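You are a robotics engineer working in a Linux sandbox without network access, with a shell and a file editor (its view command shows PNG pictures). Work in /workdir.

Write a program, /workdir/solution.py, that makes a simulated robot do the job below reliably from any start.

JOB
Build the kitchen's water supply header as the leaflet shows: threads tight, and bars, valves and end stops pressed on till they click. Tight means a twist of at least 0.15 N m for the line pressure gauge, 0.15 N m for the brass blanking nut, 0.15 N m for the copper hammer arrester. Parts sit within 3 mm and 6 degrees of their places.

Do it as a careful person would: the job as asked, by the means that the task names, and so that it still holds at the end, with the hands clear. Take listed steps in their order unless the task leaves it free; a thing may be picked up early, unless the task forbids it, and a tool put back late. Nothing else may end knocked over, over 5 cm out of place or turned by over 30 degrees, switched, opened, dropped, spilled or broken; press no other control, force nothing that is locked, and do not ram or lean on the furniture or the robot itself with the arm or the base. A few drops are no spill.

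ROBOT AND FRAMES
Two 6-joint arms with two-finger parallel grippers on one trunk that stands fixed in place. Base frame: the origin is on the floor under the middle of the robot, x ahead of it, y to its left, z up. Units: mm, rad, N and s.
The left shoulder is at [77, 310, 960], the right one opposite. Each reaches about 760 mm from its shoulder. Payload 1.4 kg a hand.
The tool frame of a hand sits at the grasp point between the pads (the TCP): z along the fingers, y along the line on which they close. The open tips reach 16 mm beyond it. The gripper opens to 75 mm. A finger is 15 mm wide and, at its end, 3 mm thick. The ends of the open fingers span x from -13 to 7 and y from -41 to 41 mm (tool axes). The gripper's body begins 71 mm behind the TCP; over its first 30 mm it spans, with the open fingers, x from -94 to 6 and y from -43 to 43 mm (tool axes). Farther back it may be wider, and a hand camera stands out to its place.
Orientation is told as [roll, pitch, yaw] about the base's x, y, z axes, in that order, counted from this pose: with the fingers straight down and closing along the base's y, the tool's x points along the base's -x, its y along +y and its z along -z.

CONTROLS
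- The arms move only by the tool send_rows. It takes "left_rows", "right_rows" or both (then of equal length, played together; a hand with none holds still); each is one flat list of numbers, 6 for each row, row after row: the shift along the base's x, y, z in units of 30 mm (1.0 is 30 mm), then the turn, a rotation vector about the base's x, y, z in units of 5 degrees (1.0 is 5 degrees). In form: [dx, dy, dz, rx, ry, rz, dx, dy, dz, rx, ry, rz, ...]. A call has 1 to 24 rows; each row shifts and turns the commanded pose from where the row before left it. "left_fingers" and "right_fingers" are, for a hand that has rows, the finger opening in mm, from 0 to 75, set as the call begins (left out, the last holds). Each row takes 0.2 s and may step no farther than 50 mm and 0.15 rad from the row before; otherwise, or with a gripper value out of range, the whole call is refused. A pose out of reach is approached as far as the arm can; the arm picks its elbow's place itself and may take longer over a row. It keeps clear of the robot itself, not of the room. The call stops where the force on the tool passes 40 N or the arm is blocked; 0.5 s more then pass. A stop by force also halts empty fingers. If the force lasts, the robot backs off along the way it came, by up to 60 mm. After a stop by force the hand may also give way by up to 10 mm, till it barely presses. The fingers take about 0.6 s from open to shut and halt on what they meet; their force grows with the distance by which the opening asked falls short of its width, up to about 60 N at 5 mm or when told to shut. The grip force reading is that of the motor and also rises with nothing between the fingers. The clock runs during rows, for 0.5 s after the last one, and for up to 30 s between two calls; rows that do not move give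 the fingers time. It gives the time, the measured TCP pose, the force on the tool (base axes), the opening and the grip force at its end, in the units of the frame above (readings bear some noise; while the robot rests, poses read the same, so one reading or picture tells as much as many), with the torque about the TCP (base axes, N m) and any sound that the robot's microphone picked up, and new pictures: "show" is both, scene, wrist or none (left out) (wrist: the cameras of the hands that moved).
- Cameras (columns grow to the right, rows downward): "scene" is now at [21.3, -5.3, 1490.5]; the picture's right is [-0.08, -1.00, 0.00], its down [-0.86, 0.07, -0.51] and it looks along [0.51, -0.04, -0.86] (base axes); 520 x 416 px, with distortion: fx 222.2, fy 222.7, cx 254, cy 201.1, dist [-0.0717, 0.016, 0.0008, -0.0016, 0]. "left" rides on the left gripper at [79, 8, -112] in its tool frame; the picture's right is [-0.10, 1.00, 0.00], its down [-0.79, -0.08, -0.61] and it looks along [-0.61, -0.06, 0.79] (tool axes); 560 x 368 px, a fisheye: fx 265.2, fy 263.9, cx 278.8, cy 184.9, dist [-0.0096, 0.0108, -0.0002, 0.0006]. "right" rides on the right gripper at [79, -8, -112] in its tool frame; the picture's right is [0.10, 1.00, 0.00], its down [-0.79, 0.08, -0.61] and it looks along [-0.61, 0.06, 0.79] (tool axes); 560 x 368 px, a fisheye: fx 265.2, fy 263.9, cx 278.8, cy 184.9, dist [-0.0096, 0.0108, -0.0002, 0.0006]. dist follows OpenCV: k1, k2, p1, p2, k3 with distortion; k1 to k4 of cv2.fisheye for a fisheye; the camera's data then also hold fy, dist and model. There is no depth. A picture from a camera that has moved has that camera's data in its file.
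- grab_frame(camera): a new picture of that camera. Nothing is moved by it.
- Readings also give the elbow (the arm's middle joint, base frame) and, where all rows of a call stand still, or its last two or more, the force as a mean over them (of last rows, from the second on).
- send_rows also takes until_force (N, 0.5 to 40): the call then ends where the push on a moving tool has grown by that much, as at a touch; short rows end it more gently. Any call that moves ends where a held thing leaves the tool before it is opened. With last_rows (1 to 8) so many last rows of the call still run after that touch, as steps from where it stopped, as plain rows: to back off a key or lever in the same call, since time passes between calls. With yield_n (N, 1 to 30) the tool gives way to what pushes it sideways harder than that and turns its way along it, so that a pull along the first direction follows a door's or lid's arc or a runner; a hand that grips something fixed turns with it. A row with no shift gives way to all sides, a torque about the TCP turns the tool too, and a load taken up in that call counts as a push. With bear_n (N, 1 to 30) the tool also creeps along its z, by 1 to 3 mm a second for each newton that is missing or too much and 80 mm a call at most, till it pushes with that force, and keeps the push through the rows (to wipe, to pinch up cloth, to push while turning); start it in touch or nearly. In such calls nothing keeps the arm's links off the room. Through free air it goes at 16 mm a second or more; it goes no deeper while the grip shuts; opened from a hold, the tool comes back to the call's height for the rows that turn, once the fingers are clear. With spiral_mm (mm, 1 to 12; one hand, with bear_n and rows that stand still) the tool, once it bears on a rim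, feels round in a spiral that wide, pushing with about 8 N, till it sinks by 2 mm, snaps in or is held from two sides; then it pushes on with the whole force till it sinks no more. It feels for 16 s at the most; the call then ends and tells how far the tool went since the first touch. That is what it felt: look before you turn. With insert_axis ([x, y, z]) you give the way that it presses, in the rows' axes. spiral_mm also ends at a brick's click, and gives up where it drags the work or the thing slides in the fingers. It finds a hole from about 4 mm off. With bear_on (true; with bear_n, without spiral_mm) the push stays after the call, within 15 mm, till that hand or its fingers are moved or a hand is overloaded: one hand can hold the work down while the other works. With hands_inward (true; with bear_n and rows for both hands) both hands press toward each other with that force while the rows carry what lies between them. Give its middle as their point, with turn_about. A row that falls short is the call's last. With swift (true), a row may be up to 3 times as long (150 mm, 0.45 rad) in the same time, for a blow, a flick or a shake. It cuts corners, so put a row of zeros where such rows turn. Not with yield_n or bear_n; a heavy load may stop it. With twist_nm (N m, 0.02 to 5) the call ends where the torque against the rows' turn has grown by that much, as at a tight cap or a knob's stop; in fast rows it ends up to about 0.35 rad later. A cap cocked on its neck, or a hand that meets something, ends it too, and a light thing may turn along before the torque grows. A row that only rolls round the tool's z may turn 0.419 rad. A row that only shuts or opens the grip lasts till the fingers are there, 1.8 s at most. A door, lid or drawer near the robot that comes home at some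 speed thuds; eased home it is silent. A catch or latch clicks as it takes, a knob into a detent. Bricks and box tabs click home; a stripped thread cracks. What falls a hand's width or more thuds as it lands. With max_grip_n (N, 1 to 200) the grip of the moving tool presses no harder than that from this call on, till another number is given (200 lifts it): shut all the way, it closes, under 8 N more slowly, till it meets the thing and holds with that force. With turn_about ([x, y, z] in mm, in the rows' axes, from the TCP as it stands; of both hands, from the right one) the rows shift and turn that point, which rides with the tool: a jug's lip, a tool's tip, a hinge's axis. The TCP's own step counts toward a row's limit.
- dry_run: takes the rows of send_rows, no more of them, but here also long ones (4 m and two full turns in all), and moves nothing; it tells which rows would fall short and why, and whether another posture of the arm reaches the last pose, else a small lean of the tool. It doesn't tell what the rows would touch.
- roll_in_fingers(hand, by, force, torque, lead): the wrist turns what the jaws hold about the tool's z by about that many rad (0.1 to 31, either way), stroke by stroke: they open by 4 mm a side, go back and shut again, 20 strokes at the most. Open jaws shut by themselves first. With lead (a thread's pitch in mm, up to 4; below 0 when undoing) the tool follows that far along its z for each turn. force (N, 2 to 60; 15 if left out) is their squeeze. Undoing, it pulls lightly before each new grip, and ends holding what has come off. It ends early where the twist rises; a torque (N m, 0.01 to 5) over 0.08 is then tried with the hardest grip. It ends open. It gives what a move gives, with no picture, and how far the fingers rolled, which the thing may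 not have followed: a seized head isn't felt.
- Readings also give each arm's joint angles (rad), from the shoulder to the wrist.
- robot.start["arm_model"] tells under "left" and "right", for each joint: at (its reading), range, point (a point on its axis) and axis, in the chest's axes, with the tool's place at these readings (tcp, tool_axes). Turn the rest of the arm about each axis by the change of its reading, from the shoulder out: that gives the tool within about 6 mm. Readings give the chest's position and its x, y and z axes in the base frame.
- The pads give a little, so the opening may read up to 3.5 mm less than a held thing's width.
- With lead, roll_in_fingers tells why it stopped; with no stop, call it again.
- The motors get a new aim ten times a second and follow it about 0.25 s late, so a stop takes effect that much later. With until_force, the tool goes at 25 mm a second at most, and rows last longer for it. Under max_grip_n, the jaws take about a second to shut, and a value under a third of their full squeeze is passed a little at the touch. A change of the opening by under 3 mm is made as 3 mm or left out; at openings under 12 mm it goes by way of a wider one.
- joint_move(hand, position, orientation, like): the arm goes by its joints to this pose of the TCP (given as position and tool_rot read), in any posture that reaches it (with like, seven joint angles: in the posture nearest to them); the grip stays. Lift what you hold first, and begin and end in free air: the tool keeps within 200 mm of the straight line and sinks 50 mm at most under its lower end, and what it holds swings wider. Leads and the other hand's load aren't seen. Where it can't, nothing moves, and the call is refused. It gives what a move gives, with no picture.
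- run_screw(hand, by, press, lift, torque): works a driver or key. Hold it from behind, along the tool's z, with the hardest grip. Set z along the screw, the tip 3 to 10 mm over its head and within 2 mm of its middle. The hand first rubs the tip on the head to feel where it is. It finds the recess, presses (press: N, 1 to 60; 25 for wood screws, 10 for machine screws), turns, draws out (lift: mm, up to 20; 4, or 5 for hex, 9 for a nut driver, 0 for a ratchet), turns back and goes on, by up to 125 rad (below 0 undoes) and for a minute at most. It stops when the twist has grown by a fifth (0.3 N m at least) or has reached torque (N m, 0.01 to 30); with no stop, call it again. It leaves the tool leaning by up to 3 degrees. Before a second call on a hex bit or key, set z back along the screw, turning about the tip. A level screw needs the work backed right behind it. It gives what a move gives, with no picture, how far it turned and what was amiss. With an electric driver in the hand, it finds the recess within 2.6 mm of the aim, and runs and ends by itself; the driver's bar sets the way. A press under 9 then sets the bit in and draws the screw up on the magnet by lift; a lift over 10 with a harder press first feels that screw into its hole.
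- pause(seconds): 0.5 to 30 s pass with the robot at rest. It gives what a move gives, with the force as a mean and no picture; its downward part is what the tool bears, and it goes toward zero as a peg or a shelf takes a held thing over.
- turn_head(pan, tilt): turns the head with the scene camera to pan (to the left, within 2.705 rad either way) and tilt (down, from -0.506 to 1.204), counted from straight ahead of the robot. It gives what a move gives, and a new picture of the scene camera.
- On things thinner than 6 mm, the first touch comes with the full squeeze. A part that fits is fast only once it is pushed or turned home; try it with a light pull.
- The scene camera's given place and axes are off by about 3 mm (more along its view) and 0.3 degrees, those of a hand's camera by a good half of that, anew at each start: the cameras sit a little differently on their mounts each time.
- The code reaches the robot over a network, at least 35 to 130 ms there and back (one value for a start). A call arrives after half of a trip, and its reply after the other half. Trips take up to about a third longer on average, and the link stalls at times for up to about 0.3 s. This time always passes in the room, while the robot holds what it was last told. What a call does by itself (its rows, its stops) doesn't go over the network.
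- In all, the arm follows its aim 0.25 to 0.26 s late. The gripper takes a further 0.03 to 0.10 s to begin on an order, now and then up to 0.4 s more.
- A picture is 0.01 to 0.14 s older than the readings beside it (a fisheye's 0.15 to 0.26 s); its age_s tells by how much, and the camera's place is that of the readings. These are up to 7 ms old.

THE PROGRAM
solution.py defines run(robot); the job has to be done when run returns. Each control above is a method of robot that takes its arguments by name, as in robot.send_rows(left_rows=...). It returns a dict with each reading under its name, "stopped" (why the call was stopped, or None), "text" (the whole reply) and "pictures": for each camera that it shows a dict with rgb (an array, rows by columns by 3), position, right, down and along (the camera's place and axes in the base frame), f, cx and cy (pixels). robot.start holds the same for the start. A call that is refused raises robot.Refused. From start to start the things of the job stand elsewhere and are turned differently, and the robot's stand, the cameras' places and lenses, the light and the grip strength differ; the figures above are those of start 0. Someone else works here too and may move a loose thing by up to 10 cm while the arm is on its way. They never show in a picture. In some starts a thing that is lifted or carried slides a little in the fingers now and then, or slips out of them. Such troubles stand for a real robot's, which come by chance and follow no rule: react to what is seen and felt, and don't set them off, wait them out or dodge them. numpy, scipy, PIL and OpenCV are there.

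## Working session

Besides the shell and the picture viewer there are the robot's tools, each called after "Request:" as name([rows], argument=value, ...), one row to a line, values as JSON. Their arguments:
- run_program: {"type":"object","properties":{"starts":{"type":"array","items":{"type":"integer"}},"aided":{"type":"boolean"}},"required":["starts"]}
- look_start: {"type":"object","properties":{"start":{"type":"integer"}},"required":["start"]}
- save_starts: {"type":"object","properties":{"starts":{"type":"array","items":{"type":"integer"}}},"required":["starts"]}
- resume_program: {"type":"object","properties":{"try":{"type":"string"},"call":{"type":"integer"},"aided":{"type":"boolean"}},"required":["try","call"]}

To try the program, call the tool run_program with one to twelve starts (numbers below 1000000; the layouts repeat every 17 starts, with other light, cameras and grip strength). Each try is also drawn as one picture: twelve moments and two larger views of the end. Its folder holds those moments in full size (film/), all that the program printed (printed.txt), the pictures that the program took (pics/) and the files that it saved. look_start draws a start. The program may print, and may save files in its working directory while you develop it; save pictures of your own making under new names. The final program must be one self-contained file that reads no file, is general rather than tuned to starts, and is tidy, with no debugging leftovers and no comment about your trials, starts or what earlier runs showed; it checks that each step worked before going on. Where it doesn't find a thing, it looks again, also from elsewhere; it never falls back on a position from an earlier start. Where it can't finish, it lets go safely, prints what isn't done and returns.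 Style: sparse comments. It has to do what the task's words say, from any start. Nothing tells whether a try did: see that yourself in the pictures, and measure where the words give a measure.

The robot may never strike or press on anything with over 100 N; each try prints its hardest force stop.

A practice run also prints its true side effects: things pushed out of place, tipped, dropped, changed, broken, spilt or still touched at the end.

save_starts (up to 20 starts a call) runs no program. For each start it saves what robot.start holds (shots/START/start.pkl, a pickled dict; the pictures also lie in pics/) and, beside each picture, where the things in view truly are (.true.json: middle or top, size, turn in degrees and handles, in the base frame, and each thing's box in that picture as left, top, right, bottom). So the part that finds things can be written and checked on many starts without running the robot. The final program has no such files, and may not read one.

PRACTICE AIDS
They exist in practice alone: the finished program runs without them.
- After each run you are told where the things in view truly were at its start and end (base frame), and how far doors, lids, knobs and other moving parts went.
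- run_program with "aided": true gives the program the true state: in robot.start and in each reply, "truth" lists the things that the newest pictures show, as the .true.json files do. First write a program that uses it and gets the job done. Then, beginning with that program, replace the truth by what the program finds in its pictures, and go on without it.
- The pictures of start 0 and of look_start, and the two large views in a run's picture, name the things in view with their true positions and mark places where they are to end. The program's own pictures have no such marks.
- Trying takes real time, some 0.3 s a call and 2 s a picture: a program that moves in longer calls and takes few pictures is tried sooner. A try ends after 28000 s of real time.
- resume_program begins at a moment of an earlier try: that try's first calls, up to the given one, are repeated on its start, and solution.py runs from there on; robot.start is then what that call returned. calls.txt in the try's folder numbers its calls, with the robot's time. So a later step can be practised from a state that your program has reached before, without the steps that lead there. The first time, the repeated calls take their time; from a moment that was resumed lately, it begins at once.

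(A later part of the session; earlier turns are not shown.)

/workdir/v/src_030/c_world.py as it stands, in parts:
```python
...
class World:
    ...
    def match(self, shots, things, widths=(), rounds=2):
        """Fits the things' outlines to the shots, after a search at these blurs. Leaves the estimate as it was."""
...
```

```bash
cd /workdir; cat src/g_find.py; cat dev/harness.py; cat build.py
```

```text
# ---------------------------------------------------------------- finding

GRID = np.stack(np.meshgrid(np.arange(250, 790, 5.0), np.arange(-680, 681, 5.0), [0], indexing="ij"), -1).reshape(-1, 3)
FLATS = ("board", "tray")
HEAD_VIEWS = ((0, 0.95), (0.3, 1.1), (-0.3, 0.85))
BOARD_VIEWS = ((-60, 90, 172, -30, 12), (10, 60, 142, -55, 42), (30, 70, 122, 5, 42), (-20, 10, 102, -25, 30), (-170, 130, 122, -45, 5))
TRAY_VIEWS = ((40, -10, 150, -30, 35), (30, 30, 150, 30, 30), (-70, 20, 150, 0, 5), (-140, -40, 130, 25, 0), (-110, 90, 130, -30, 5))
SLOTS = list(zip(np.linspace(-112, 112, 5), ("red", "blue", "blue", "red", "blue")))
TRAY_SEATS = (
    [("bar", "red", upright([10, 70, 0.5])), ("arrester", "", upright([84.3, -2, 0.4]))]
    + [("stop", "", upright([x, -72, 0.4])) for x, _ in SLOTS],
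    [("bar", "blue", upright([10.3, -70.3, 0.6]))]
    + [("valve", colour, upright([x + 0.4, 2, 0.4], -np.pi / 2)) for x, colour in SLOTS]
    + [("pipe", colour, upright([x, 68, 0])) for x, colour in SLOTS])


def attitudes(thing):
    """The ways in which a thing may rest, with its first mark over the origin."""
    yaws = np.arange(-12, 13, 4) * DEG if thing.kind in FLATS else YAWS if thing.kind == "bar" else [0]
    turns = [rot(EZ * yaw) for yaw in yaws]
    if thing.kind == "bar":
        turns += [turn @ rot(EX * side * np.pi / 2) for turn in turns for side in (1, -1)]
    elif thing.kind not in FLATS:
        tips, yaws = ((66, 90), YAWS[::3]) if thing.kind == "gauge" else ((90,), YAWS[:18:3])
        turns += [rot(EZ * yaw) @ rot(EY * tip * DEG) @ rot(EZ * np.pi / 2) for yaw in yaws for tip in tips]
        turns += [rot(EX * np.pi)] * (thing.kind == "gauge")
    return [pose([*-(R @ thing.shape.marks[0][1])[:2], -(thing.shape.corners @ R[2]).min()], R) for R in turns]


def variants(thing, T):
    """The poses that fill about the same room as this one."""
    spins = dict(valve=YAWS[::3], nut=YAWS[:6:3], gauge=YAWS[:6:3], arrester=YAWS[:6:3]).get(thing.kind, [0])
    one_way = thing.kind in ("valve", "gauge", "bar") or thing.kind == "arrester" and stands(T)
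    poses = [end @ upright(0, spin) for end in ([T] if one_way else [T, end_over_end(thing, T)]) for spin in spins]
    return [T for T in poses if not would_roll(thing, T)]


class Colours:
    """What a shot shows of each paint, outside of the things that are known."""

    def __init__(self, shot, world):
        self.shot, self.view, self.maps = shot, inverse(shot.camera()[0]), {}
        self.open = np.ones(shot.rgb.shape[:2], np.uint8)
        for _, shape, T in world.scenery(shot):
            for corners, (_, paint, *_) in zip(shape.parts, shape.solids):
                X = apply(T, (corners[:, None] + corners).reshape(-1, 3) / 2 if len(corners) == 8 else corners)
                if paint not in (PAINT["wood"], PAINT["green"]) and (X[:, 2] > 5).any():
                    cv2.fillConvexPoly(self.open, cv2.convexHull(np.round(shot.lens.project(X[X[:, 2] > 5])).astype(np.int32)), 0)
        self.open = cv2.erode(self.open, np.ones((3, 3), np.uint8))
        self.tints = cv2.GaussianBlur(colour_features(shot.rgb), (0, 0), 1.5 if shot.arm else 0.6)
        seen, rows, columns = self.pixels(GRID[::7] + EZ * BENCH_HEIGHT)
        around = self.tints[rows[seen], columns[seen]]
        around = around[norm(around - TINTS[PAINT["bench"]], axis=1) < 0.3]
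        self.bench = np.median(np.vstack([around, TINTS[PAINT["bench"]]]), 0)

    def pixels(self, points):
        X = apply(self.view, points)
        uv = self.shot.lens.project(X)
        seen = self.shot.shows(uv) & (X[..., 2] > 5)
        columns, rows = np.moveaxis(np.round(uv * seen[..., None]).astype(int), -1, 0)
        return seen & (self.open[rows, columns] > 0), rows, columns

    def likeness(self, paint, points):
        if paint not in self.maps:
            weights = np.float32([1, 1, 1 if paint in (PAINT["white"], PAINT["black"]) else 0.3])
            want, step = (TINTS[paint] - TINTS[PAINT["bench"]]) * weights, (self.tints - self.bench) * weights
            along = step @ unit(want)
            self.maps[paint] = (np.clip(2 * along / norm(want) - 0.3, 0, 1)
                                * np.clip(5 * along / (norm(step, axis=2) + 1e-6) - 3.6, 0, 1)).astype(np.float32)
        seen, rows, columns = self.pixels(points)
        return np.array([self.maps[paint][rows, columns] * seen, seen])


def colour_votes(thing, colours, floor):
    """Poses of a thing for which the shots show its paints, each with a score; the best first."""
    def score(marks, T, cells):
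        like, seen = sum(np.max([c.likeness(paint, cells + apply(T, point)) for paint in paints], 0)
                         for c in colours for paints, point in marks)
        return like / (seen + 0.5 * len(marks))

    marks, votes, likely = thing.shape.marks, [], {}
    halo = [(marks[0][0], point) for point in RING[::3] * (thing.shape.reach + 15)]
    for number, T in enumerate(attitudes(thing)):
        height = round(apply(T, marks[0][1])[2] / 4)
        if height not in likely:
            first = score(marks[:1], T, floor)
            likely[height] = floor[np.argsort(-first)[:min(1500, (first > 0.1).sum())]]
        cells = likely[height]
        scores = score(marks, T, cells) - score(halo, pose(apply(T, thing.shape.middle) * [1, 1, 0]), cells)
        votes += [(s, number, shifted(T, cell)) for s, cell in zip(scores, cells) if s > 0.12]
    return sorted(votes, key=lambda vote: -vote[0])


def candidates(thing, colours, floor):
    """The best poses of a thing by colour, spot by spot."""
    votes = colour_votes(thing, colours, floor)
    middles = np.reshape([apply(T, thing.shape.middle)[:2] for *_, T in votes], (-1, 2))
    left = np.ones(len(votes), bool)
    while left.any():
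        top = left.argmax()
        near = left & (norm(middles - middles[top], axis=1) < max(22, 0.7 * thing.shape.reach))
        left &= ~near
        poses = {}
        for i in np.flatnonzero(near):
            if votes[i][0] > 0.7 * votes[top][0]:
                poses.setdefault(votes[i][1], votes[i][2])
        yield apply(votes[top][2], thing.shape.middle), list(poses.values())


def merit(sightings):
    return sum(s.held - 0.3 * s.count for s in sightings)


def convincing(sightings):
    return [s for s in sightings if s.held > 0.35 * s.count]


def new_thing(kind, colour="", frame=None):
    return Thing(kind, colour, SHAPES[kind](colour) if colour else SHAPES[kind](), frame)


class Finder(Hands):
    def floor(self):
        """The grid of spots, each at the height of the bench, tray or board there."""
        x, y, _ = (GRID - self.board.p).T
        grid = GRID[(x > -255) & (x < np.where(abs(y) < 455, 150, 230)) & (abs(y) < 600)] + EZ * BENCH_HEIGHT
        for flat in (t for t in self.world.things if t.kind in FLATS):
            grid[(abs(apply(inverse(flat.T), grid)) < flat.shape.parts[0].max(0))[:, :2].all(1), 2] = flat.p[2]
        return grid

    def find_flat(self, shots, kind, shape, seats=()):
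        """Finds the board or a tray in the last overview; a tray comes with the parts that it should hold."""
        world, shot, fits = self.world, shots[-1], []
        spots = candidates(Thing(kind, "", shape), [Colours(shot, world)], GRID + EZ * BENCH_HEIGHT)
        for _, (T, *_) in itertools.islice(spots, 3):
            things = [Thing(kind, "", shape, world.add(Frame(T), spread([12, 12, 0.7], [0.05, 0.05, 3])))]
            for part, colour, seat in seats:
                link = things[0].frame, lever(T[:3, :3] @ seat[:3, 3])
                doubt = spread([0.8, 0.8, 0.3], [0.1, 0.1, 0.3 if part == "bar" else 15])
                things.append(new_thing(part, colour, world.add(Frame(T @ seat), doubt, [link])))
            fits.append((things, world.match([shot], things, (3, 1.5))))
        things, sightings = max(fits, key=lambda fit: merit(fit[1]), default=((), ()))
        self.trace("flat", things[0], [round(quality(f[1]) * 100) for f in fits])
        if quality(sightings) > 0.35:
            world.things += things
            world.accept(convincing(sightings))
        self.settle(shots)
        return quality(sightings) > 0.35

    def learn(self, shot, widths=()):
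        self.world.accept(convincing(self.world.match([shot], self.world.things, widths)))

    def review(self, shots):
        """Fits everything to all these shots anew, and drops the parts that they don't show."""
        world = self.world
        found = [s for shot in shots for s in world.match([shot], world.things)]
        for thing in world.things[:]:
            q = quality([s for s in found if s.thing is thing and s.shot.arm])
            self.trace("review", thing, round(q * 100))
            if thing.kind not in FLATS and q < 0.42:
                world.things.remove(thing)
        world.sightings = []
        world.accept([s for s in convincing(found) if s.thing in world.things])
        self.settle(shots)

    def survey(self):
        """Finds the board and the trays, and learns the arms' errors from close views of them."""
        for arm in self.arms:
            arm.follow([shifted(arm.T, EZ * max(0, 950 - arm.T[2, 3])), arm.home])
        flats = [("board", board_shape()), *(("tray", tray_shape(i), TRAY_SEATS[i]) for i in (0, 1))]
        shots = []
        for view in HEAD_VIEWS:
            if flats:
                shots.append(self.overview(*view))
            while flats and self.find_flat(shots, *flats[0]):
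                flats.pop(0)
        if flats:
            raise Trouble(f"a {flats[0][0]} is nowhere in sight")
        trays = [t for t in self.world.things if t.kind == "tray"]
        for arm in self.arms:
            tray = max(trays, key=lambda t: arm.sign * t.p[1])
            for middle, views in ((self.board.p, BOARD_VIEWS), (tray.p, TRAY_VIEWS)):
                for x, y, z, yaw, tilt in views:
                    poses = (tool_pose(middle + [x, arm.sign * y, z], arm.sign * yaw * DEG, t * DEG) for t in range(tilt, 66, 5))
                    for T in itertools.islice((T for T in poses if arm.ease(T) > 7), 1):
                        arm.follow([T], rest=1)
                        shots.append(self.shoot(arm))
                        self.learn(shots[-1], (6, 3, 1.5))
            arm.follow([arm.home])
        self.review(shots)
        return shots

    def viewpoints(self, point):
        """An arm, and two poses from which its camera has a close, free view of a point."""
        relief = self.relief()
        ways = np.array(list(itertools.product((0, 45, 90), np.arange(0, 51, 5) * DEG, YAWS)))
        poses = np.array([tool_pose(point, yaw, tilt) @ pose([-20, 0, -100 - 25 * tilt - extra]) for extra, tilt, yaw in ways])
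        choices = []
        for arm in self.arms:
            eyes = (poses @ arm.given_mount)[:, :3, 3]
            sight = point + (eyes - point)[:, None] * np.linspace(0.05, 0.8, 40)[:, None]
            costs = ways[:, 0] / 60 + ways[:, 1] ** 2 + 3 * (relief.over(sight)[..., 0] > sight[..., 2]).any(1)
            costs[(arm.ease(poses) < 3) | (arm.room(poses, relief, arm.skin(75)) < 15)] = np.inf
            first = costs.argmin()
            again = costs + 3 * np.maximum(1 - norm(eyes - eyes[first], axis=1) / 150, 0)
            choices.append((costs.min() + again.min(), arm, poses[[first, again.argmin()]]))
        cost, arm, views = min(choices, key=lambda choice: choice[0])
        return arm, views if np.isfinite(cost) else []

    def close_shots(self, point, count=2):
        arm, views = self.viewpoints(point)
        shots = []
        for T in views[:count]:
            self.clear_for(arm)
            arm.go(T, self.relief(), 75)
            shots.append(self.shoot(arm))
            self.learn(shots[-1])
        return shots

    def fit(self, thing, poses, shots, widths):
        """Fits a thing's outline from each of these poses; gives the best pose, its frame and its sightings."""
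        fits = []
        for T in poses:
            if abs(T[2, 2]) > 0.99 and thing.kind != "bar":
                doubt = spread([3, 3, 0.7], [0.3, 0.3, 15])
            else:
                arm = lever(-T[:3, :3] @ thing.shape.middle)
                doubt = arm @ spread([4, 4, 3], 5 if thing.kind == "bar" else 12) @ arm.T
            thing.frame = self.world.add(Frame(T), doubt)
            found = self.world.match(shots, [thing], widths)
            fits.append((found[0].shot.camera()[0] @ found[0].T if found else T, thing.frame, found))
        return max(fits, key=lambda fit: merit(fit[2]))

    def make_out(self, thing, poses, shots):
        T, *_ = self.fit(thing, poses, shots, (3, 1.5))
        return self.fit(thing, variants(thing, T), shots, (1.5,))[1:]

    def take_in(self, thing, poses, shots):
        """Tells if these close shots show the thing at one of these poses, and takes it in if so."""
        thing.frame, found = self.make_out(thing, poses, shots)
        twin = dict(nut="stop", stop="nut").get(thing.kind)
        rival = self.make_out(new_thing(twin), poses, shots)[1] if twin and quality(found) > 0.43 else []
        self.trace("examine", thing, thing.p, thing.T[:3, 2], len(poses), round(quality(found) * 100), round(merit(found)), round(merit(rival)))
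        seen = quality(found) > 0.43 and merit(found) > max(merit(rival), 15)
        if seen:
            self.world.things.append(thing)
            self.world.accept(found)
        return seen

    def spots(self, thing, shots, point, radius, count):
        """The likeliest spots for a thing around a point, by the colours in these shots."""
        floor = self.floor()
        floor = floor[norm((floor - point)[:, :2], axis=1) < radius + thing.shape.reach]
        return list(itertools.islice(candidates(thing, [Colours(s, self.world) for s in shots], floor), count)) if shots else []

    def searches(self):
        """Sets of shots of the whole bench, each more thorough than the last."""
        for view in HEAD_VIEWS[:2]:
            for arm in self.arms:
                self.go_home(arm)
            yield [self.overview(*view)]
        for side, x in itertools.product((1, -1), (-160, 30)):
            yield [shot for y in (40, 200, 360, 500)
                   for shot in self.close_shots(np.array([self.board.p[0] + x, side * y, BENCH_HEIGHT + 20]), 1)]

    def search(self, thing, shots, centre, radius):
        """Examines the likeliest spots for a thing: around the centre in these shots, and then everywhere."""
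        tried = []
        for wide in itertools.chain([shots], self.searches()):
            for point, _ in self.spots(thing, wide, centre, radius, 3):
                if all(norm(point - other) > 20 for other in tried):
                    tried.append(point)
                    close = self.close_shots(point)
                    seen = any(self.take_in(thing, poses, close) for _, poses in self.spots(thing, close, point, 30, 2))
                    self.settle(shots)
                    if seen:
                        return
            radius = np.inf
        thing.frame = None
        raise Trouble(f"the {thing.name} can't be found")

    def find(self, thing, shots=()):
        """Looks for a thing, first where it was last seen."""
        axis = np.zeros(3)
        if thing.frame:
            last = thing.T
            axis, centre = last[:3, 2], apply(last, thing.shape.middle)
            shots = self.close_shots(centre)
            if not (shots and self.take_in(thing, [last], shots)):
                self.search(thing, shots, centre, 130)
        else:
            self.search(thing, shots, self.board.p, np.inf)
        # A valve looks alike at both ends; they are still known if it has only rolled or been shifted.
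        if thing.kind == "valve" and abs(thing.T[:3, 2] @ axis) < 0.85:
            self.unknown_ends.add(thing)
        elif thing.kind == "valve" and thing.T[:3, 2] @ axis < 0:
            self.swap_ends(thing)
        self.settle(shots)
from core import *
import core,io,sys,traceback
SKIP=('taken','stops so far','stopped in','left_','right_','chest','head','time','left joints','right joints','truth')
def notes(r): return [l for l in r['text'].split('\n') if not l.startswith(SKIP)]
class Tap:
    """Logs calls; counts them for checkpoints."""
    def __init__(s,robot,n=0,verbose=False):
        s._r=robot;s.start=robot.start;s.Refused=robot.Refused;s.n=n;s.f=open('calls.pkl','wb');s.verbose=verbose;s.last=None;s.truth=None;s.t=0
        s._log('start',{},robot.start)
    def _log(s,name,kw,r):
        d={k:v for k,v in r.items() if k!='pictures'}
        d['pictures']={c:{**{k:v for k,v in p.items() if k!='rgb'},'png':cv2.imencode('.png',p['rgb'])[1]} for c,p in (r.get('pictures') or {}).items()}
        pickle.dump((s.n,name,kw,d),s.f);s.f.flush()
    def __getattr__(s,name):
        def f(**kw):
            s.n+=1;r=getattr(s._r,name)(**kw);s._log(name,kw,r);s.last=r;s.t=r.get('time',s.t)
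            if r.get('truth'):s.truth=r['truth']
            if s.verbose and name!='grab_frame' and (notes(r) or r['stopped']):print(f'  #{s.n}',r['stopped'] or '',notes(r))
            return r
        return f
def readlog(path):
    out=[];f=open(path+'/calls.pkl','rb')
    while True:
        try:n,name,kw,d=pickle.load(f)
        except Exception:return out
        for p in d['pictures'].values():p['rgb']=cv2.imdecode(p.pop('png'),1)
        out.append((n,name,kw,d))
def save(job,name):
    robot=job.robot;job.robot=None;k=job.known_grasps;job.known_grasps={}
    Shot.__getstate__=lambda s:{**s.__dict__,'blurs':{}}
    pickle.dump((robot.n,job),open(f'ck_{name}.pkl','wb'));job.robot=robot;job.known_grasps=k
    print(f'== checkpoint {name} at call {robot.n} t={robot.t} cpu',round(time.process_time()),flush=True)
def hands(path,robot=None,cls=None):
    n,job=pickle.load(open(path if path.startswith('/') else '/workdir/runs/'+path,'rb'))
    job.robot=Tap(robot,n,True) if robot else None
    job.__class__=Job;job.known_grasps={}
    for k,v in dict(clicked=set(),unknown_ends={t for t in job.world.things if t.kind=='valve' and not stands(t.T)}).items():job.__dict__.setdefault(k,v)
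    for a in job.arms:a.__dict__.setdefault('shut',False)
    for t in {*job.world.things,*job.__dict__.get('parts',())}:
        t.shape=board_shape() if t.kind=='board' else tray_shape(len(t.shape.parts)>4) if t.kind=='tray' else new_thing(t.kind,t.colour).shape
    return job
def pr(*a): print(*[np.round(x,1) if isinstance(x,(np.ndarray,float,np.floating)) else x for x in a],flush=True)
def d6(A,B): return difference(A,B)*[1,1,1,57.3,57.3,57.3]
def named(rig,n,k=0): return [t for t in rig.world.things if t.name==n][k]
def yt(T): return round(heading(cross(T[:3,1],EZ))/DEG),round(np.arctan2(-T[2,0],-T[2,2])/DEG),*([round(np.arcsin(T[2,1])/DEG)] if abs(T[2,1])>.05 else [])
def leg(L,t): pr('LEG',t.name,L.arm.side,L.final,L.cost,'h',apply(L.grasp,PINCH),'from',yt(L.start@L.grasp),'to',yt(L.end@L.grasp),L.end[:3,3],L.end[:3,2])
SPOTS={}
def terr(s,t):
    tr=getattr(s.robot,'truth',None);tr=tr.get('things') if isinstance(tr,dict) else tr
    c=apply(t.T,t.shape.corners);c=(c.min(0)+c.max(0))/2
    C=[x for x in tr or () if t.kind in x['name'] and t.colour in x['name'] and 'centre' in x]
    if not C:return []
    x=min(C,key=lambda x:norm(c-x['centre']))
    return ['err',c-x['centre'],'tilt',x.get('tilt')] if norm(c-x['centre'])<25 else []
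def _shown(s,shot,things):
    cv2.imwrite(f'ov_{s.robot.n:04d}_{shot.arm.side}.jpg',draw(s.world,shot),[cv2.IMWRITE_JPEG_QUALITY,80])
    for t in things:
        pr(f'  #{s.robot.n} look',t.name,'q',SPOTS.get(t),t.p,rotvec(t.T[:3,:3])/DEG,*(['inhand',apply(inverse(t.frame.value),PINCH),yt(inverse(t.frame.value))] if t.holder else []),*terr(s,t))
def _trace(s,tag,t,*a):
    if tag=='save':return save(s,t if isinstance(t,str) else '%02d'%STEPS.index(t))
    if tag=='leg':return leg(a[0],t)
    if tag=='spot':SPOTS[t]=a[0];return
    if tag=='review':return print(t.name,a[0],end='; ')
    pr(f'  #{s.robot.n} t={s.robot.t}',tag,getattr(t,'name',None) or t.side,*[x*[1,1,1,57.3,57.3,57.3] if np.shape(x)==(6,) and tag!='check' else np.ravel(x) if np.ndim(x)>1 else x for x in a])
Hands.trace=_trace;Hands.shown=_shown
def _build(s):
    if not s.parts:s.take_stock();s.trace('save','stock')
    for step in STEPS:
        if step not in s.fitted:s.mount(step);s.trace('save',step)
    s.stand_back()
Job.build=_build
def full(robot,ck=None,then=None,upto=None,most=7,until=2000):
    out=sys.stdout;sys.stdout=open('log.txt','w',buffering=1);t0=time.time()
    job=hands(ck,robot,Job) if ck else Job(Tap(robot,0,True))
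    if upto:
        mount=Job.mount
        def limited(s,step):
            if STEPS.index(step)>upto or os.path.exists('/workdir/HALT'):raise KeyboardInterrupt
            mount(s,step)
        Job.mount=limited
    rec=Job.recover;count=[0]
    def recover(s,e,*a):
        print(f'!! #{s.robot.n} t={s.robot.t}',repr(e));print(f'#{s.robot.n}',str(e)[:90],file=out)
        count[0]+=1
        if os.path.exists('/workdir/HALT') or count[0]>most or s.robot.t>until:raise KeyboardInterrupt
        rec(s,e,*a)
    Job.recover=recover
    try: (then or Job.build)(job)
    except Trouble as e: print('GAVE UP',e,file=out)
    except KeyboardInterrupt: pass
    except Exception: traceback.print_exc(file=sys.stdout);print(traceback.format_exc()[-500:],file=out)
    import resource
    print('DONE',len(job.fitted),'of',len(STEPS),'t',job.robot.t,'cpu',round(time.process_time()),'real',round(time.time()-t0),'MB',resource.getrusage(0).ru_maxrss//1024,file=out)
def freefit(job,a,tag=''):
    w=job.world;shot=job.shoot(a);C0=shot.camera()[0]
    m=w.add(Frame(C0.copy()),spread(8,2));s2=copy.copy(shot);s2.mount,s2.arm=m,None
    near=[t for t in w.things if norm(t.p-a.T[:3,3])<400 and 'bar' not in t.name and not t.holder]
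    S=convincing(w.match([s2],near,(6,3,1.5)))
    vals=[u.value for u in w.unknowns];away=w.away.copy()
    w.accept(S);C=m.value
    for u,v in zip(w.unknowns,vals):u.value=v
    w.sightings=[];w.away=away;w.covariance=None;job.settle()
    pr(tag,job.robot.n,job.robot.t,a.side,a.q/DEG,(a.chain.solve(a.aim)-a.q)/DEG,'q',round(quality(S)*100),d6(C,C0))
import glob,re,sys
HEAD='''"""Builds the water supply header: bars, blanking nut, gauge, valves, arrester, test pipes and end stops.

The outlines of the known parts are fitted to the cameras' pictures. One joint estimate holds the poses of all
things and the errors of both arms, and each look refines it. Every part is looked at before it is taken, in the
fingers, and on its seat.
"""
'''
text='\n\n'.join(open(f).read().rstrip('\n')+'\n' for f in sorted(glob.glob('/workdir/src/*.py')))
text=''.join(l for l in text.splitlines(True) if not re.match(r'\s*self\.(trace|shown)\(',l))
assert 'trace' not in text and 'shown(' not in text
out=sys.argv[1] if len(sys.argv)>1 else '/workdir/solution.py'
open(out,'w').write(HEAD+text);compile(HEAD+text,out,'exec');print(len(text.splitlines()),'lines')
```

```bash
cd /workdir; for s in runs/030_*; do echo $s; grep -c "lower pipe\|lower .* pipe" $s/log.txt; grep "lower" $s/log.txt | awk '{print $4,$5,$6}' | grep -v "\[" | sort | uniq -c | sort -k4,4nr | head -3; done 2>&1 | head -60; grep -n "lower.*pipe" runs/030_start22/log.txt | cut -c1-200 | sed -n 1,50p
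```

```text
runs/030_start102
10
      2 blue valve 1
      2 blue bar 0
      2 red bar 0
runs/030_start108
10
      2 blue valve 1
      2 blue bar 0
      2 red bar 0
runs/030_start111
10
      2 blue bar 1
      2 red bar 1
      2 red valve 1
runs/030_start114
12
      2 blue bar 1
      2 blue pipe 1
      2 blue bar 0
runs/030_start116
12
      2 blue bar 2
      2 blue bar 1
      2 red pipe 1
runs/030_start19
10
      2 blue bar 0
      2 red bar 0
      4 red pipe 0
runs/030_start21
30
      2 red pipe 6
      2 red pipe 5
      2 red pipe 4
runs/030_start22
28
      2 blue pipe 9
      2 blue pipe 8
      2 blue pipe 7
478:  #815 t=1514.6 lower red pipe 0 [ 0. -0.  0.] [-1.3  1.6 12.6  0.3  0.5 -0. ]
480:  #816 t=1514.6 lower red pipe 0 [ 0. -0.  0.] [-2.7  0.8 12.4  1.   2.1  2.5]
489:  #836 t=1545.8 lower red pipe 0 [ 0. -0.  0.] [-0.   0.  12.1  0.1  0.6 -0. ]
491:  #837 t=1545.8 lower red pipe 0 [ 0. -0.  0.] [-0.6 -0.1 12.4  0.   0.6 -0. ]
500:  #854 t=1575.4 lower blue pipe 0 [0. 0. 0.] [-0.7 -0.2 20.7  0.   0.  -0.1]
502:  #855 t=1575.4 lower blue pipe 0 [0. 0. 0.] [-0.4  0.2 20.7  0.2 -0.5 -0.1]
504:  #863 t=1584.8 lower blue pipe 1 [-0.  0.  0.] [ 0.   0.2 19.9 -0.1 -0.2  0.1]
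506:  #864 t=1584.8 lower blue pipe 1 [-0.  0.  0.] [ 0.2  0.1 20.5 -0.2 -0.8 -2.7]
508:  #870 t=1592.7 lower blue pipe 2 [ 0.5 -0.1  0. ] [-0.4 -0.2 20.3 -0.2  0.1 -0.4]
510:  #871 t=1592.7 lower blue pipe 2 [ 0.5 -0.1  0. ] [-0.7 -0.4 20.6 -0.2 -0.3 -0.7]
512:  #879 t=1602.1 lower blue pipe 3 [-0.8  0.4  0. ] [-0.6  0.1 20.4 -0.   0.1 -0.1]
514:  #880 t=1602.1 lower blue pipe 3 [-0.8  0.4  0. ] [-1.5  0.  20.7  0.3  0.1  1.6]
516:  #885 t=1609.2 lower blue pipe 4 [ 0.7 -0.8  0. ] [-1.  -0.2 20.5 -0.1  0.4 -0.1]
518:  #886 t=1609.2 lower blue pipe 4 [ 0.7 -0.8  0. ] [-1.1  0.1 20.5  0.1  0.1  0.7]
520:  #893 t=1617.8 lower blue pipe 5 [-0.1  1.2  0. ] [-1.1  1.8 20.8  0.   0.1 -0. ]
522:  #894 t=1617.8 lower blue pipe 5 [-0.1  1.2  0. ] [-1.5  1.3 20.7  0.2 -0.   0.2]
524:  #902 t=1627.4 lower blue pipe 6 [-0.8 -1.5  0. ] [-0.9 -1.1 20.5 -0.  -0.  -0.1]
526:  #903 t=1627.4 lower blue pipe 6 [-0.8 -1.5  0. ] [-1.2 -1.  20.7  0.1 -0.2  0.5]
528:  #910 t=1636.1 lower blue pipe 7 [1.9 1.7 0. ] [ 1.8  1.8 20.5  0.2  0.1 -0. ]
530:  #911 t=1636.1 lower blue pipe 7 [1.9 1.7 0. ] [ 1.   2.3 20.6  0.3  0.4 -1.4]
532:  #917 t=1643.9 lower blue pipe 8 [-2.7 -1.4  0. ] [-2.1 -1.1 20.5  0.1 -0.2  0.1]
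534:  #918 t=1643.9 lower blue pipe 8 [-2.7 -1.4  0. ] [-2.3 -1.  20.8  0.1 -0.3  0.1]
536:  #923 t=1650.6 lower blue pipe 9 [3.3 1.1 0. ] [ 2.1 -0.1 14.  -0.3  0.4 -0.1]
538:  #924 t=1650.6 lower blue pipe 9 [3.3 1.1 0. ] [ 1.9  0.1 14.2 -0.3  0.5 -0.2]
547:  #942 t=1682.2 lower blue pipe 0 [0. 0. 0.] [-0.5 -1.  14.8 -0.6  0.7 -0.1]
549:  #943 t=1682.2 lower blue pipe 0 [0. 0. 0.] [-1.  -2.  14.8 -1.6  1.5  3.6]
558:  #963 t=1713.1 lower blue pipe 0 [0. 0. 0.] [-0.5 -1.   6.3 -0.7  0.6 -0.3]
560:  #964 t=1713.1 lower blue pipe 0 [0. 0. 0.] [-0.2 -0.5  6.7 -0.3  0.   0.8]
```

```bash
cd /workdir; cat src/b_shapes.py | sed -n 1,233p
```

```text
# ---------------------------------------------------------------- shapes of the things

ROW = 50
BENCH_HEIGHT, BODY_HEIGHT = 740, 885
PORTS = (-90, -30, 30, 90)
FITTINGS = {"red": ("valve", "valve", "nut", "arrester"), "blue": ("valve", "valve", "valve", "gauge")}
PAINTS = {
    "red": (165, 42, 38), "blue": (42, 76, 160), "green": (62, 80, 62), "wood": (175, 148, 112),
    "black": (36, 35, 36), "brass": (160, 115, 42), "copper": (150, 75, 35), "white": (205, 203, 200),
    "red bore": (70, 14, 12), "blue bore": (14, 26, 70), "grey": (130, 130, 125), "bench": (155, 122, 85),
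    "brass bore": (80, 55, 22),
}
PAINT = {name: i for i, name in enumerate(PAINTS)}
METAL = np.isin(list(PAINTS), ["brass", "copper", "grey", "brass bore"])
ALONG_X = pose(R=rot(EY * np.pi / 2))
RING = np.array([rot(EZ * i * np.pi / 10)[:, 0] for i in range(20)])
CLUSTER = np.vstack([np.zeros(3), RING[::5]])


def colour_features(rgb):
    r, g, b = np.moveaxis(np.log(np.asarray(rgb, np.float32) + 14), -1, 0)
    return np.stack([r - g, b - g, 0.15 * (r + g + b)], -1)


TINTS = colour_features(list(PAINTS.values()))


class Shape:
    """Convex solids, with points on their edges and on the axes of their round faces."""

    def __init__(self):
        self.solids, self.edges, self.barrels, self.parts, self.balls, self.marks = [], [], [], [], [], []

    def solid(self, corners, paint):
        planes = ConvexHull(corners).equations
        planes = planes[np.unique(np.round(planes, 3), axis=0, return_index=True)[1]]
        middle = (corners.min(0) + corners.max(0)) / 2
        self.solids.append((planes, PAINT[paint], middle, norm(corners - middle, axis=1).max()))
        self.parts.append(corners)

    def line(self, a, b, spacing=3.0):
        a, b = np.array(a, float), np.array(b, float)
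        length = norm(b - a)
        if length > 3.5:
            count = int(np.clip(length / spacing - 0.2, 1, 24))
            self.edges += [np.r_[a + (b - a) * (i + 1) / (count + 1), unit(b - a)] for i in range(count)]

    def prism(self, outline, z0, z1, paint, inset=1.0):
        low, high = (np.c_[outline * k, np.full(len(outline), z)] for k, z in ((1, z0), (inset, z1)))
        self.solid(np.vstack([low, high]), paint)
        for i in range(len(outline)):
            self.line(high[i - 1], high[i])
            self.line(low[i], high[i])
            if z1 - z0 > 3:
                self.line(low[i - 1], low[i])

    def box(self, x, y, z, paint):
        self.prism(np.array([[x[0], y[0]], [x[1], y[0]], [x[1], y[1]], [x[0], y[1]]], float), *z, paint)

    def hexagon(self, flats, z0, z1, paint, inset=1.0):
        a = (np.arange(6) + 0.5) * np.pi / 3
        self.prism(np.c_[np.cos(a), np.sin(a)] * flats / np.sqrt(3), z0, z1, paint, inset)

    def lathe(self, profile, paint, frame=np.eye(4), rims=None):
        self.solid(apply(frame, np.vstack([RING * r + EZ * z for z, r in profile])), paint)
        for i in range(len(profile)) if rims is None else rims:
            z, r = profile[i]
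            self.edges += list(np.c_[apply(frame, RING * r + EZ * z), cross(EZ, RING) @ frame[:3, :3].T])
        for (z0, r0), (z1, r1) in zip(profile, profile[1:]):
            if r0 == r1 and z1 - z0 > 3:
                count = int(np.clip((z1 - z0) / 3 - 0.2, 1, 20))
                self.barrels += [np.r_[apply(frame, EZ * z), frame[:3, 2], r0]
                                 for z in np.linspace(z0, z1, count + 2)[1:-1]]

    def mark(self, paints, points):
        """Points at which a picture from above shows one of these paints."""
        self.marks += [([PAINT[paint] for paint in paints.split()], point) for point in points]

    def done(self):
        self.edges, self.barrels = np.reshape(self.edges, (-1, 6)), np.reshape(self.barrels, (-1, 7))
        self.corners = np.vstack(self.parts)
        self.skin = self.edges[np.unique(np.round(self.edges[:, :3] / 6), axis=0, return_index=True)[1], :3]
        self.middle = (self.corners.min(0) + self.corners.max(0)) / 2
        self.reach = norm(self.corners - self.middle, axis=1).max()
        return self

    def outline(self, eye):
        centre, axis, radius = self.barrels[:, :3], self.barrels[:, 3:6], self.barrels[:, 6:]
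        toward = eye - centre
        toward -= axis * (toward * axis).sum(1, keepdims=True)
        sine = np.minimum(radius / (norm(toward, axis=1, keepdims=True) + 1e-9), 1)
        front, side = unit(toward) * sine * radius, cross(axis, unit(toward)) * np.sqrt(1 - sine ** 2) * radius
        edges = [self.edges, np.c_[centre + front + side, axis], np.c_[centre + front - side, axis]]
        for centre, radius in self.balls:
            sine, facing = min(radius / norm(eye - centre), 1), turn_onto(EZ, eye - centre)
            rim = (RING * np.sqrt(1 - sine ** 2) + EZ * sine) * radius
            edges.append(np.c_[centre + rim @ facing.T, cross(EZ, RING) @ facing.T])
        edges = np.vstack(edges)
        return edges[:, :3], edges[:, 3:]

    def cast(self, eye, rays):
        depth, paint = np.full(len(rays), np.inf), np.full(len(rays), -1)
        for planes, colour, middle, reach in self.solids:
            toward = middle - eye
            near = np.flatnonzero(rays @ toward > np.sqrt(max(toward @ toward - reach ** 2, 0)) - 1e-6
                                  if toward @ toward > reach ** 2 else np.ones(len(rays)))
            if len(near):
                closing = rays[near] @ planes[:, :3].T
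                t = -(planes[:, :3] @ eye + planes[:, 3]) / np.where(closing == 0, 1e-12, closing)
                enter, leave = np.where(closing < 0, t, 0).max(1), np.where(closing >= 0, t, np.inf).min(1)
                hit = (enter < leave) & (enter < depth[near])
                depth[near[hit]], paint[near[hit]] = enter[hit], colour
        return depth, paint

    def distance(self, points):
        return np.min([(points @ planes[:, :3].T + planes[:, 3]).max(-1) for planes, *_ in self.solids], 0)


def board_shape():
    s = Shape()
    s.box((-104.2, 104.2), (-170.2, 170.2), (-16, 0), "wood")
    for x, paint in ((ROW, "red"), (-ROW, "blue")):
        s.box((x - 9.8, x + 9.8), (-100, 100), (0, 0.2), paint)
        s.mark(paint, [(x, y, 0) for y in (0, -92, -45, 45, 92)])
        for end in (1, -1):
            for wall in (1, -1):
                s.box((x + wall * 14.8, x + wall * 18.9), (end * 112.6, end * 130), (0, 29.5), "black")
            s.box((x - 14.8, x + 14.8), (end * 112.6, end * 136.8), (0, 7.1), "black")
            s.box((x - 18.2, x + 18.2), (end * 136.8, end * 139.5), (0, 12.1), "black")
    return s.done()


def bar_shape(paint):
    s = Shape()
    s.box((-134.7, 134.7), (-13.4, 13.4), (0, 27.7), paint)
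    s.lathe([(-156.5, 7.1), (-134.7, 7.1)], "brass", shifted(ALONG_X, EZ * 13.9))
    for x, fitting in zip(PORTS, FITTINGS[paint]):
        if fitting == "valve":
            s.lathe([(27.7, 7.8), (44.1, 7.8), (45.6, 6.3)], "copper", pose(EX * x), rims=(0, 2))
        else:
            s.lathe([(27.7, 7.5), (39.2, 7.5)], "brass", pose(EX * x))
    s.mark(paint, [(x, 0, 20) for x in (0, -120, -60, 60, 120)])
    s.mark("brass", [(-146, 0, 14)])
    return s.done()


def valve_shape(paint):
    s = Shape()
    s.lathe([(0, 13), (58, 13)], paint)
    s.lathe([(1.5, 13.1), (6, 13.1)], "brass", rims=(1,))
    s.lathe([(52, 13.1), (56.5, 13.1)], "brass", rims=(0,))
    s.lathe([(-0.1, 7.8), (0, 7.8)], paint + " bore", rims=(0,))
    s.lathe([(58, 7.8), (58.1, 7.8)], paint + " bore", rims=(1,))
    s.lathe([(12, 3.5), (18.4, 3.5)], "brass", shifted(ALONG_X, EZ * 29), rims=())
    s.box((18.4, 25), (-3.3, 3.3), (13.8, 44.3), "black")
    s.mark(paint, [(0, y, z) for y in (0, -7, 7) for z in (29, 13, 45)])
    return s.done()


def pipe_shape(paint):
    s = Shape()
    s.lathe([(0, 7.7), (75, 7.7)], paint)
    s.lathe([(21.1, 7.8), (24.5, 7.8)], "black")
    s.lathe([(-0.1, 5.8), (0, 5.8)], paint + " bore", rims=(0,))
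    s.lathe([(75, 5.8), (75.1, 5.8)], paint + " bore", rims=(1,))
    s.mark(paint, [(0, 0, z) for z in (37, 10, 52, 67)])
    return s.done()


def stop_shape():
    s = Shape()
    s.lathe([(0, 12.25), (3.9, 12.25)], "grey", rims=(0,))
    s.lathe([(3.9, 12.3), (22.8, 12.3), (26, 9.5)], "brass")
    s.lathe([(-0.1, 7.7), (0, 7.7)], "brass bore", rims=(0,))
    s.mark("brass", CLUSTER * 7 + EZ * 15)
    return s.done()


def nut_shape():
    s = Shape()
    s.hexagon(25.15, 0, 21, "brass")
    s.hexagon(25.15, 21, 22.9, "brass", inset=0.87)
    s.lathe([(-0.1, 7.7), (0, 7.7)], "brass bore", rims=(0,))
    s.mark("brass", CLUSTER * 7 + EZ * 13)
    return s.done()


def gauge_shape():
    s = Shape()
    s.hexagon(25.1, 0, 14.1, "brass")
    s.lathe([(14.1, 6.8), (27.4, 6.8)], "brass", rims=())
    s.lathe([(27.4, 24.65), (48.1, 24.65)], "black")
    s.lathe([(48.1, 22.25), (48.3, 22.25)], "white", rims=(1,))
    s.mark("white black", CLUSTER * 14 + EZ * 40)
    s.mark("brass white", [(0, 0, 7)])
    return s.done()


def arrester_shape():
    s = Shape()
    s.hexagon(25.1, 0, 14.75, "brass")
    dome = [(91.5 + 12.33 * np.sin(a), 12.33 * np.cos(a)) for a in np.radians([0, 25, 50, 75])]
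    s.lathe([(14.75, 12.33)] + dome, "copper", rims=(0,))
    s.balls.append((EZ * 91.5, 12.33))
    s.mark("copper", [(0, 0, z) for z in (52, 30, 72, 92)])
    return s.done()


def tray_shape(racked):
    s = Shape()
    s.box((-140, 140), (-90, 90), (-9.2, 0), "green")
    if racked:
        s.box((-134.8, 134.8), (51.2, 84.8), (0, 19), "wood")
    for x in np.linspace(-112, 112, 5) if racked else (-84, 0, 84):
        s.lathe([(0, 6.1), (9.4, 6.1)], "wood", pose([x, 2 if racked else -2, 0]), rims=(1,))
    s.mark("green", itertools.product((-28, -130, -84, 28, 84, 130), (30, -30, -45), [0]))
    return s.done()


SHAPES = dict(bar=bar_shape, valve=valve_shape, pipe=pipe_shape, stop=stop_shape, nut=nut_shape,
              gauge=gauge_shape, arrester=arrester_shape)


def hand_shape(gap):
    """The hand with some room to spare, for what it hides in a picture."""
    s = Shape()
    for side in (1, -1):
        y = gap / 2
        tip = [[x, y + t, 18] for x in (8.5, -6) for t in (-0.8, 3.5)]
        root = [[x, y + t, z] for x in (10, -80) for t in (-0.8, 30) for z in (-50, -72)]
        s.solid(np.array(tip + root) * [1, side, 1], "black")
    s.solid(np.array(list(itertools.product((12, -94), (-50, 50), (-62, -160)))), "black")
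    return s.done()
```

```bash
cd /workdir; python3 - <<'E' | cut -c1-170 | head -70
import glob,re,collections
H=collections.defaultdict(collections.Counter)
for f in sorted(glob.glob('runs/02[5-9]_*/log.txt')+glob.glob('runs/030_*/log.txt')):
    L=[l for l in open(f) if ' lower ' in l]
    seq=[]
    for l in L:
        m=re.match(r'\s*#(\d+) t=\S+ lower (.*?) (\d+) \[(.*?)\] \[(.*?)\]',l)
        if not m: continue
        seq.append((m[2],int(m[3]),m[4],m[5],m[1]))
    for i,s in enumerate(seq):
        if i+1==len(seq) or seq[i+1][1]<s[1] or seq[i+1][0]!=s[0] :
            H[s[0].split()[-1]][s[1]]+=1
            if s[1]>=3: print(f.split('/')[1],s)
for k,v in H.items(): print(k,sorted(v.items()))
E
grep -n "lower.*pipe" runs/030_start21/log.txt | cut -c1-200 | sed -n 1,50p | awk 'NR%2==0'
```

```text
027_start85 ('red pipe', 4, ' 0.9 -0.5  0. ', '-0.2 -0.3 12.  -0.2  0.2  0.3', '749')
027_start88 ('stop', 10, '-0.3  0.8  0. ', '-3.9  2.9  2.8  0.6  1.   5.4', '862')
027_start94 ('red pipe', 4, ' 0.2 -1.   0. ', '-1.4  0.1 11.   0.4  0.2 -0.1', '773')
030_start21 ('red pipe', 6, ' 0.2 -1.7  0. ', '-1.2 -0.7  7.9 -0.6  1.2  0.6', '701')
030_start21 ('blue pipe', 3, '-0.7  0.4  0. ', ' 0.1 -0.7  7.8 -1.   0.2  0.2', '792')
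030_start22 ('blue pipe', 9, '3.3 1.1 0. ', ' 1.9  0.1 14.2 -0.3  0.5 -0.2', '924')
bar [(0, 34), (1, 4), (2, 2)]
nut [(0, 16), (1, 1)]
gauge [(0, 9), (1, 3), (2, 2)]
valve [(0, 36), (1, 7)]
arrester [(0, 14), (1, 2)]
pipe [(0, 22), (1, 10), (2, 1), (3, 1), (4, 2), (6, 1), (9, 1)]
stop [(0, 15), (1, 7), (10, 1)]
388:  #651 t=1130.6 lower red pipe 0 [0. 0. 0.] [ 1.7  1.3 21.5  0.5 -0.6 -2.4]
392:  #658 t=1137.3 lower red pipe 1 [-0. -0.  0.] [ 0.2 -0.1 21.3 -0.5  0.5 -1.6]
396:  #667 t=1145.1 lower red pipe 2 [0.5 0.1 0. ] [ 3.  -0.  21.5  0.2 -1.2 -2. ]
400:  #677 t=1153.8 lower red pipe 3 [-0.9 -0.   0. ] [ 2.3  0.4 21.2  0.5 -0.6  1.3]
404:  #686 t=1161.5 lower red pipe 4 [ 1.  -0.3  0. ] [ 3.2  0.8 21.4  0.3 -0.3 -0.8]
408:  #693 t=1168.1 lower red pipe 5 [-0.7  0.9  0. ] [ 0.3  2.6 21.3  0.3 -0.1  0.3]
412:  #701 t=1175.1 lower red pipe 6 [ 0.2 -1.7  0. ] [-1.2 -0.7  7.9 -0.6  1.2  0.6]
423:  #723 t=1205.1 lower red pipe 0 [0. 0. 0.] [ 0.9  0.6  6.6  1.  -1.2  6.6]
434:  #740 t=1231.4 lower blue pipe 0 [0. 0. 0.] [ 1.8  2.1 20.6  0.7 -0.7  9.5]
438:  #747 t=1238.1 lower blue pipe 1 [-0. -0.  0.] [-0.1  0.  12.5 -0.4  0.7 -0.5]
449:  #767 t=1265.5 lower blue pipe 0 [0. 0. 0.] [-0.5  2.2 20.2  0.1  0.7  5.2]
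453:  #777 t=1274.7 lower blue pipe 1 [-0. -0.  0.] [-0.  -0.5 17.4 -0.3  0.2  1. ]
457:  #784 t=1281.7 lower blue pipe 2 [ 0.5 -0.2  0. ] [ 3.1  0.5 20.7  0.1 -0.4 -0.4]
461:  #792 t=1289.5 lower blue pipe 3 [-0.7  0.4  0. ] [ 0.1 -0.7  7.8 -1.   0.2  0.2]
472:  #814 t=1320.3 lower blue pipe 0 [0. 0. 0.] [-1.  -0.7  9.9 -0.6  0.3  0.3]
```

```bash
cd /workdir; rm -rf v/src_031; cp -r src v/src_031; rm -f HALT; cat dev/core.py | head -20; df -h . | tail -1
```

```text
import os,glob
os.environ.setdefault('OMP_NUM_THREADS','1');os.environ.setdefault('OPENBLAS_NUM_THREADS','1')
for _f in sorted(glob.glob('/workdir/src/*.py')): exec(compile(open(_f).read(),_f,'exec'))
import pickle,time
np.set_printoptions(precision=2,suppress=True,linewidth=200)
cv2.setNumThreads(1)
def draw(w,shot,things=None,s=2,crop=None):
    im=cv2.resize(np.ascontiguousarray((255*(np.asarray(shot.rgb,np.float32)[...,::-1]/255)**.8).astype(np.uint8)),None,fx=s,fy=s,interpolation=cv2.INTER_CUBIC)
    for o in w.outlines([shot],things or w.things):
        o.find_edges(3);o.pull(np.zeros(6),0)
        for uv,h in zip(o.uv,o.held):
            cv2.circle(im,tuple(np.round(((uv+.5)*s-.5)*16).astype(int)),16 if s>2 else 12,(0,255,0) if h>.5 else (255,0,255),-1,cv2.LINE_AA,4)
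    if shot.arm: im=im[::-1,::-1]
    if crop: im=im[crop[1]*s:crop[3]*s,crop[0]*s:crop[2]*s]
    return np.ascontiguousarray(im)
/dev/vda        252G  6.1G   76G   8% /
```

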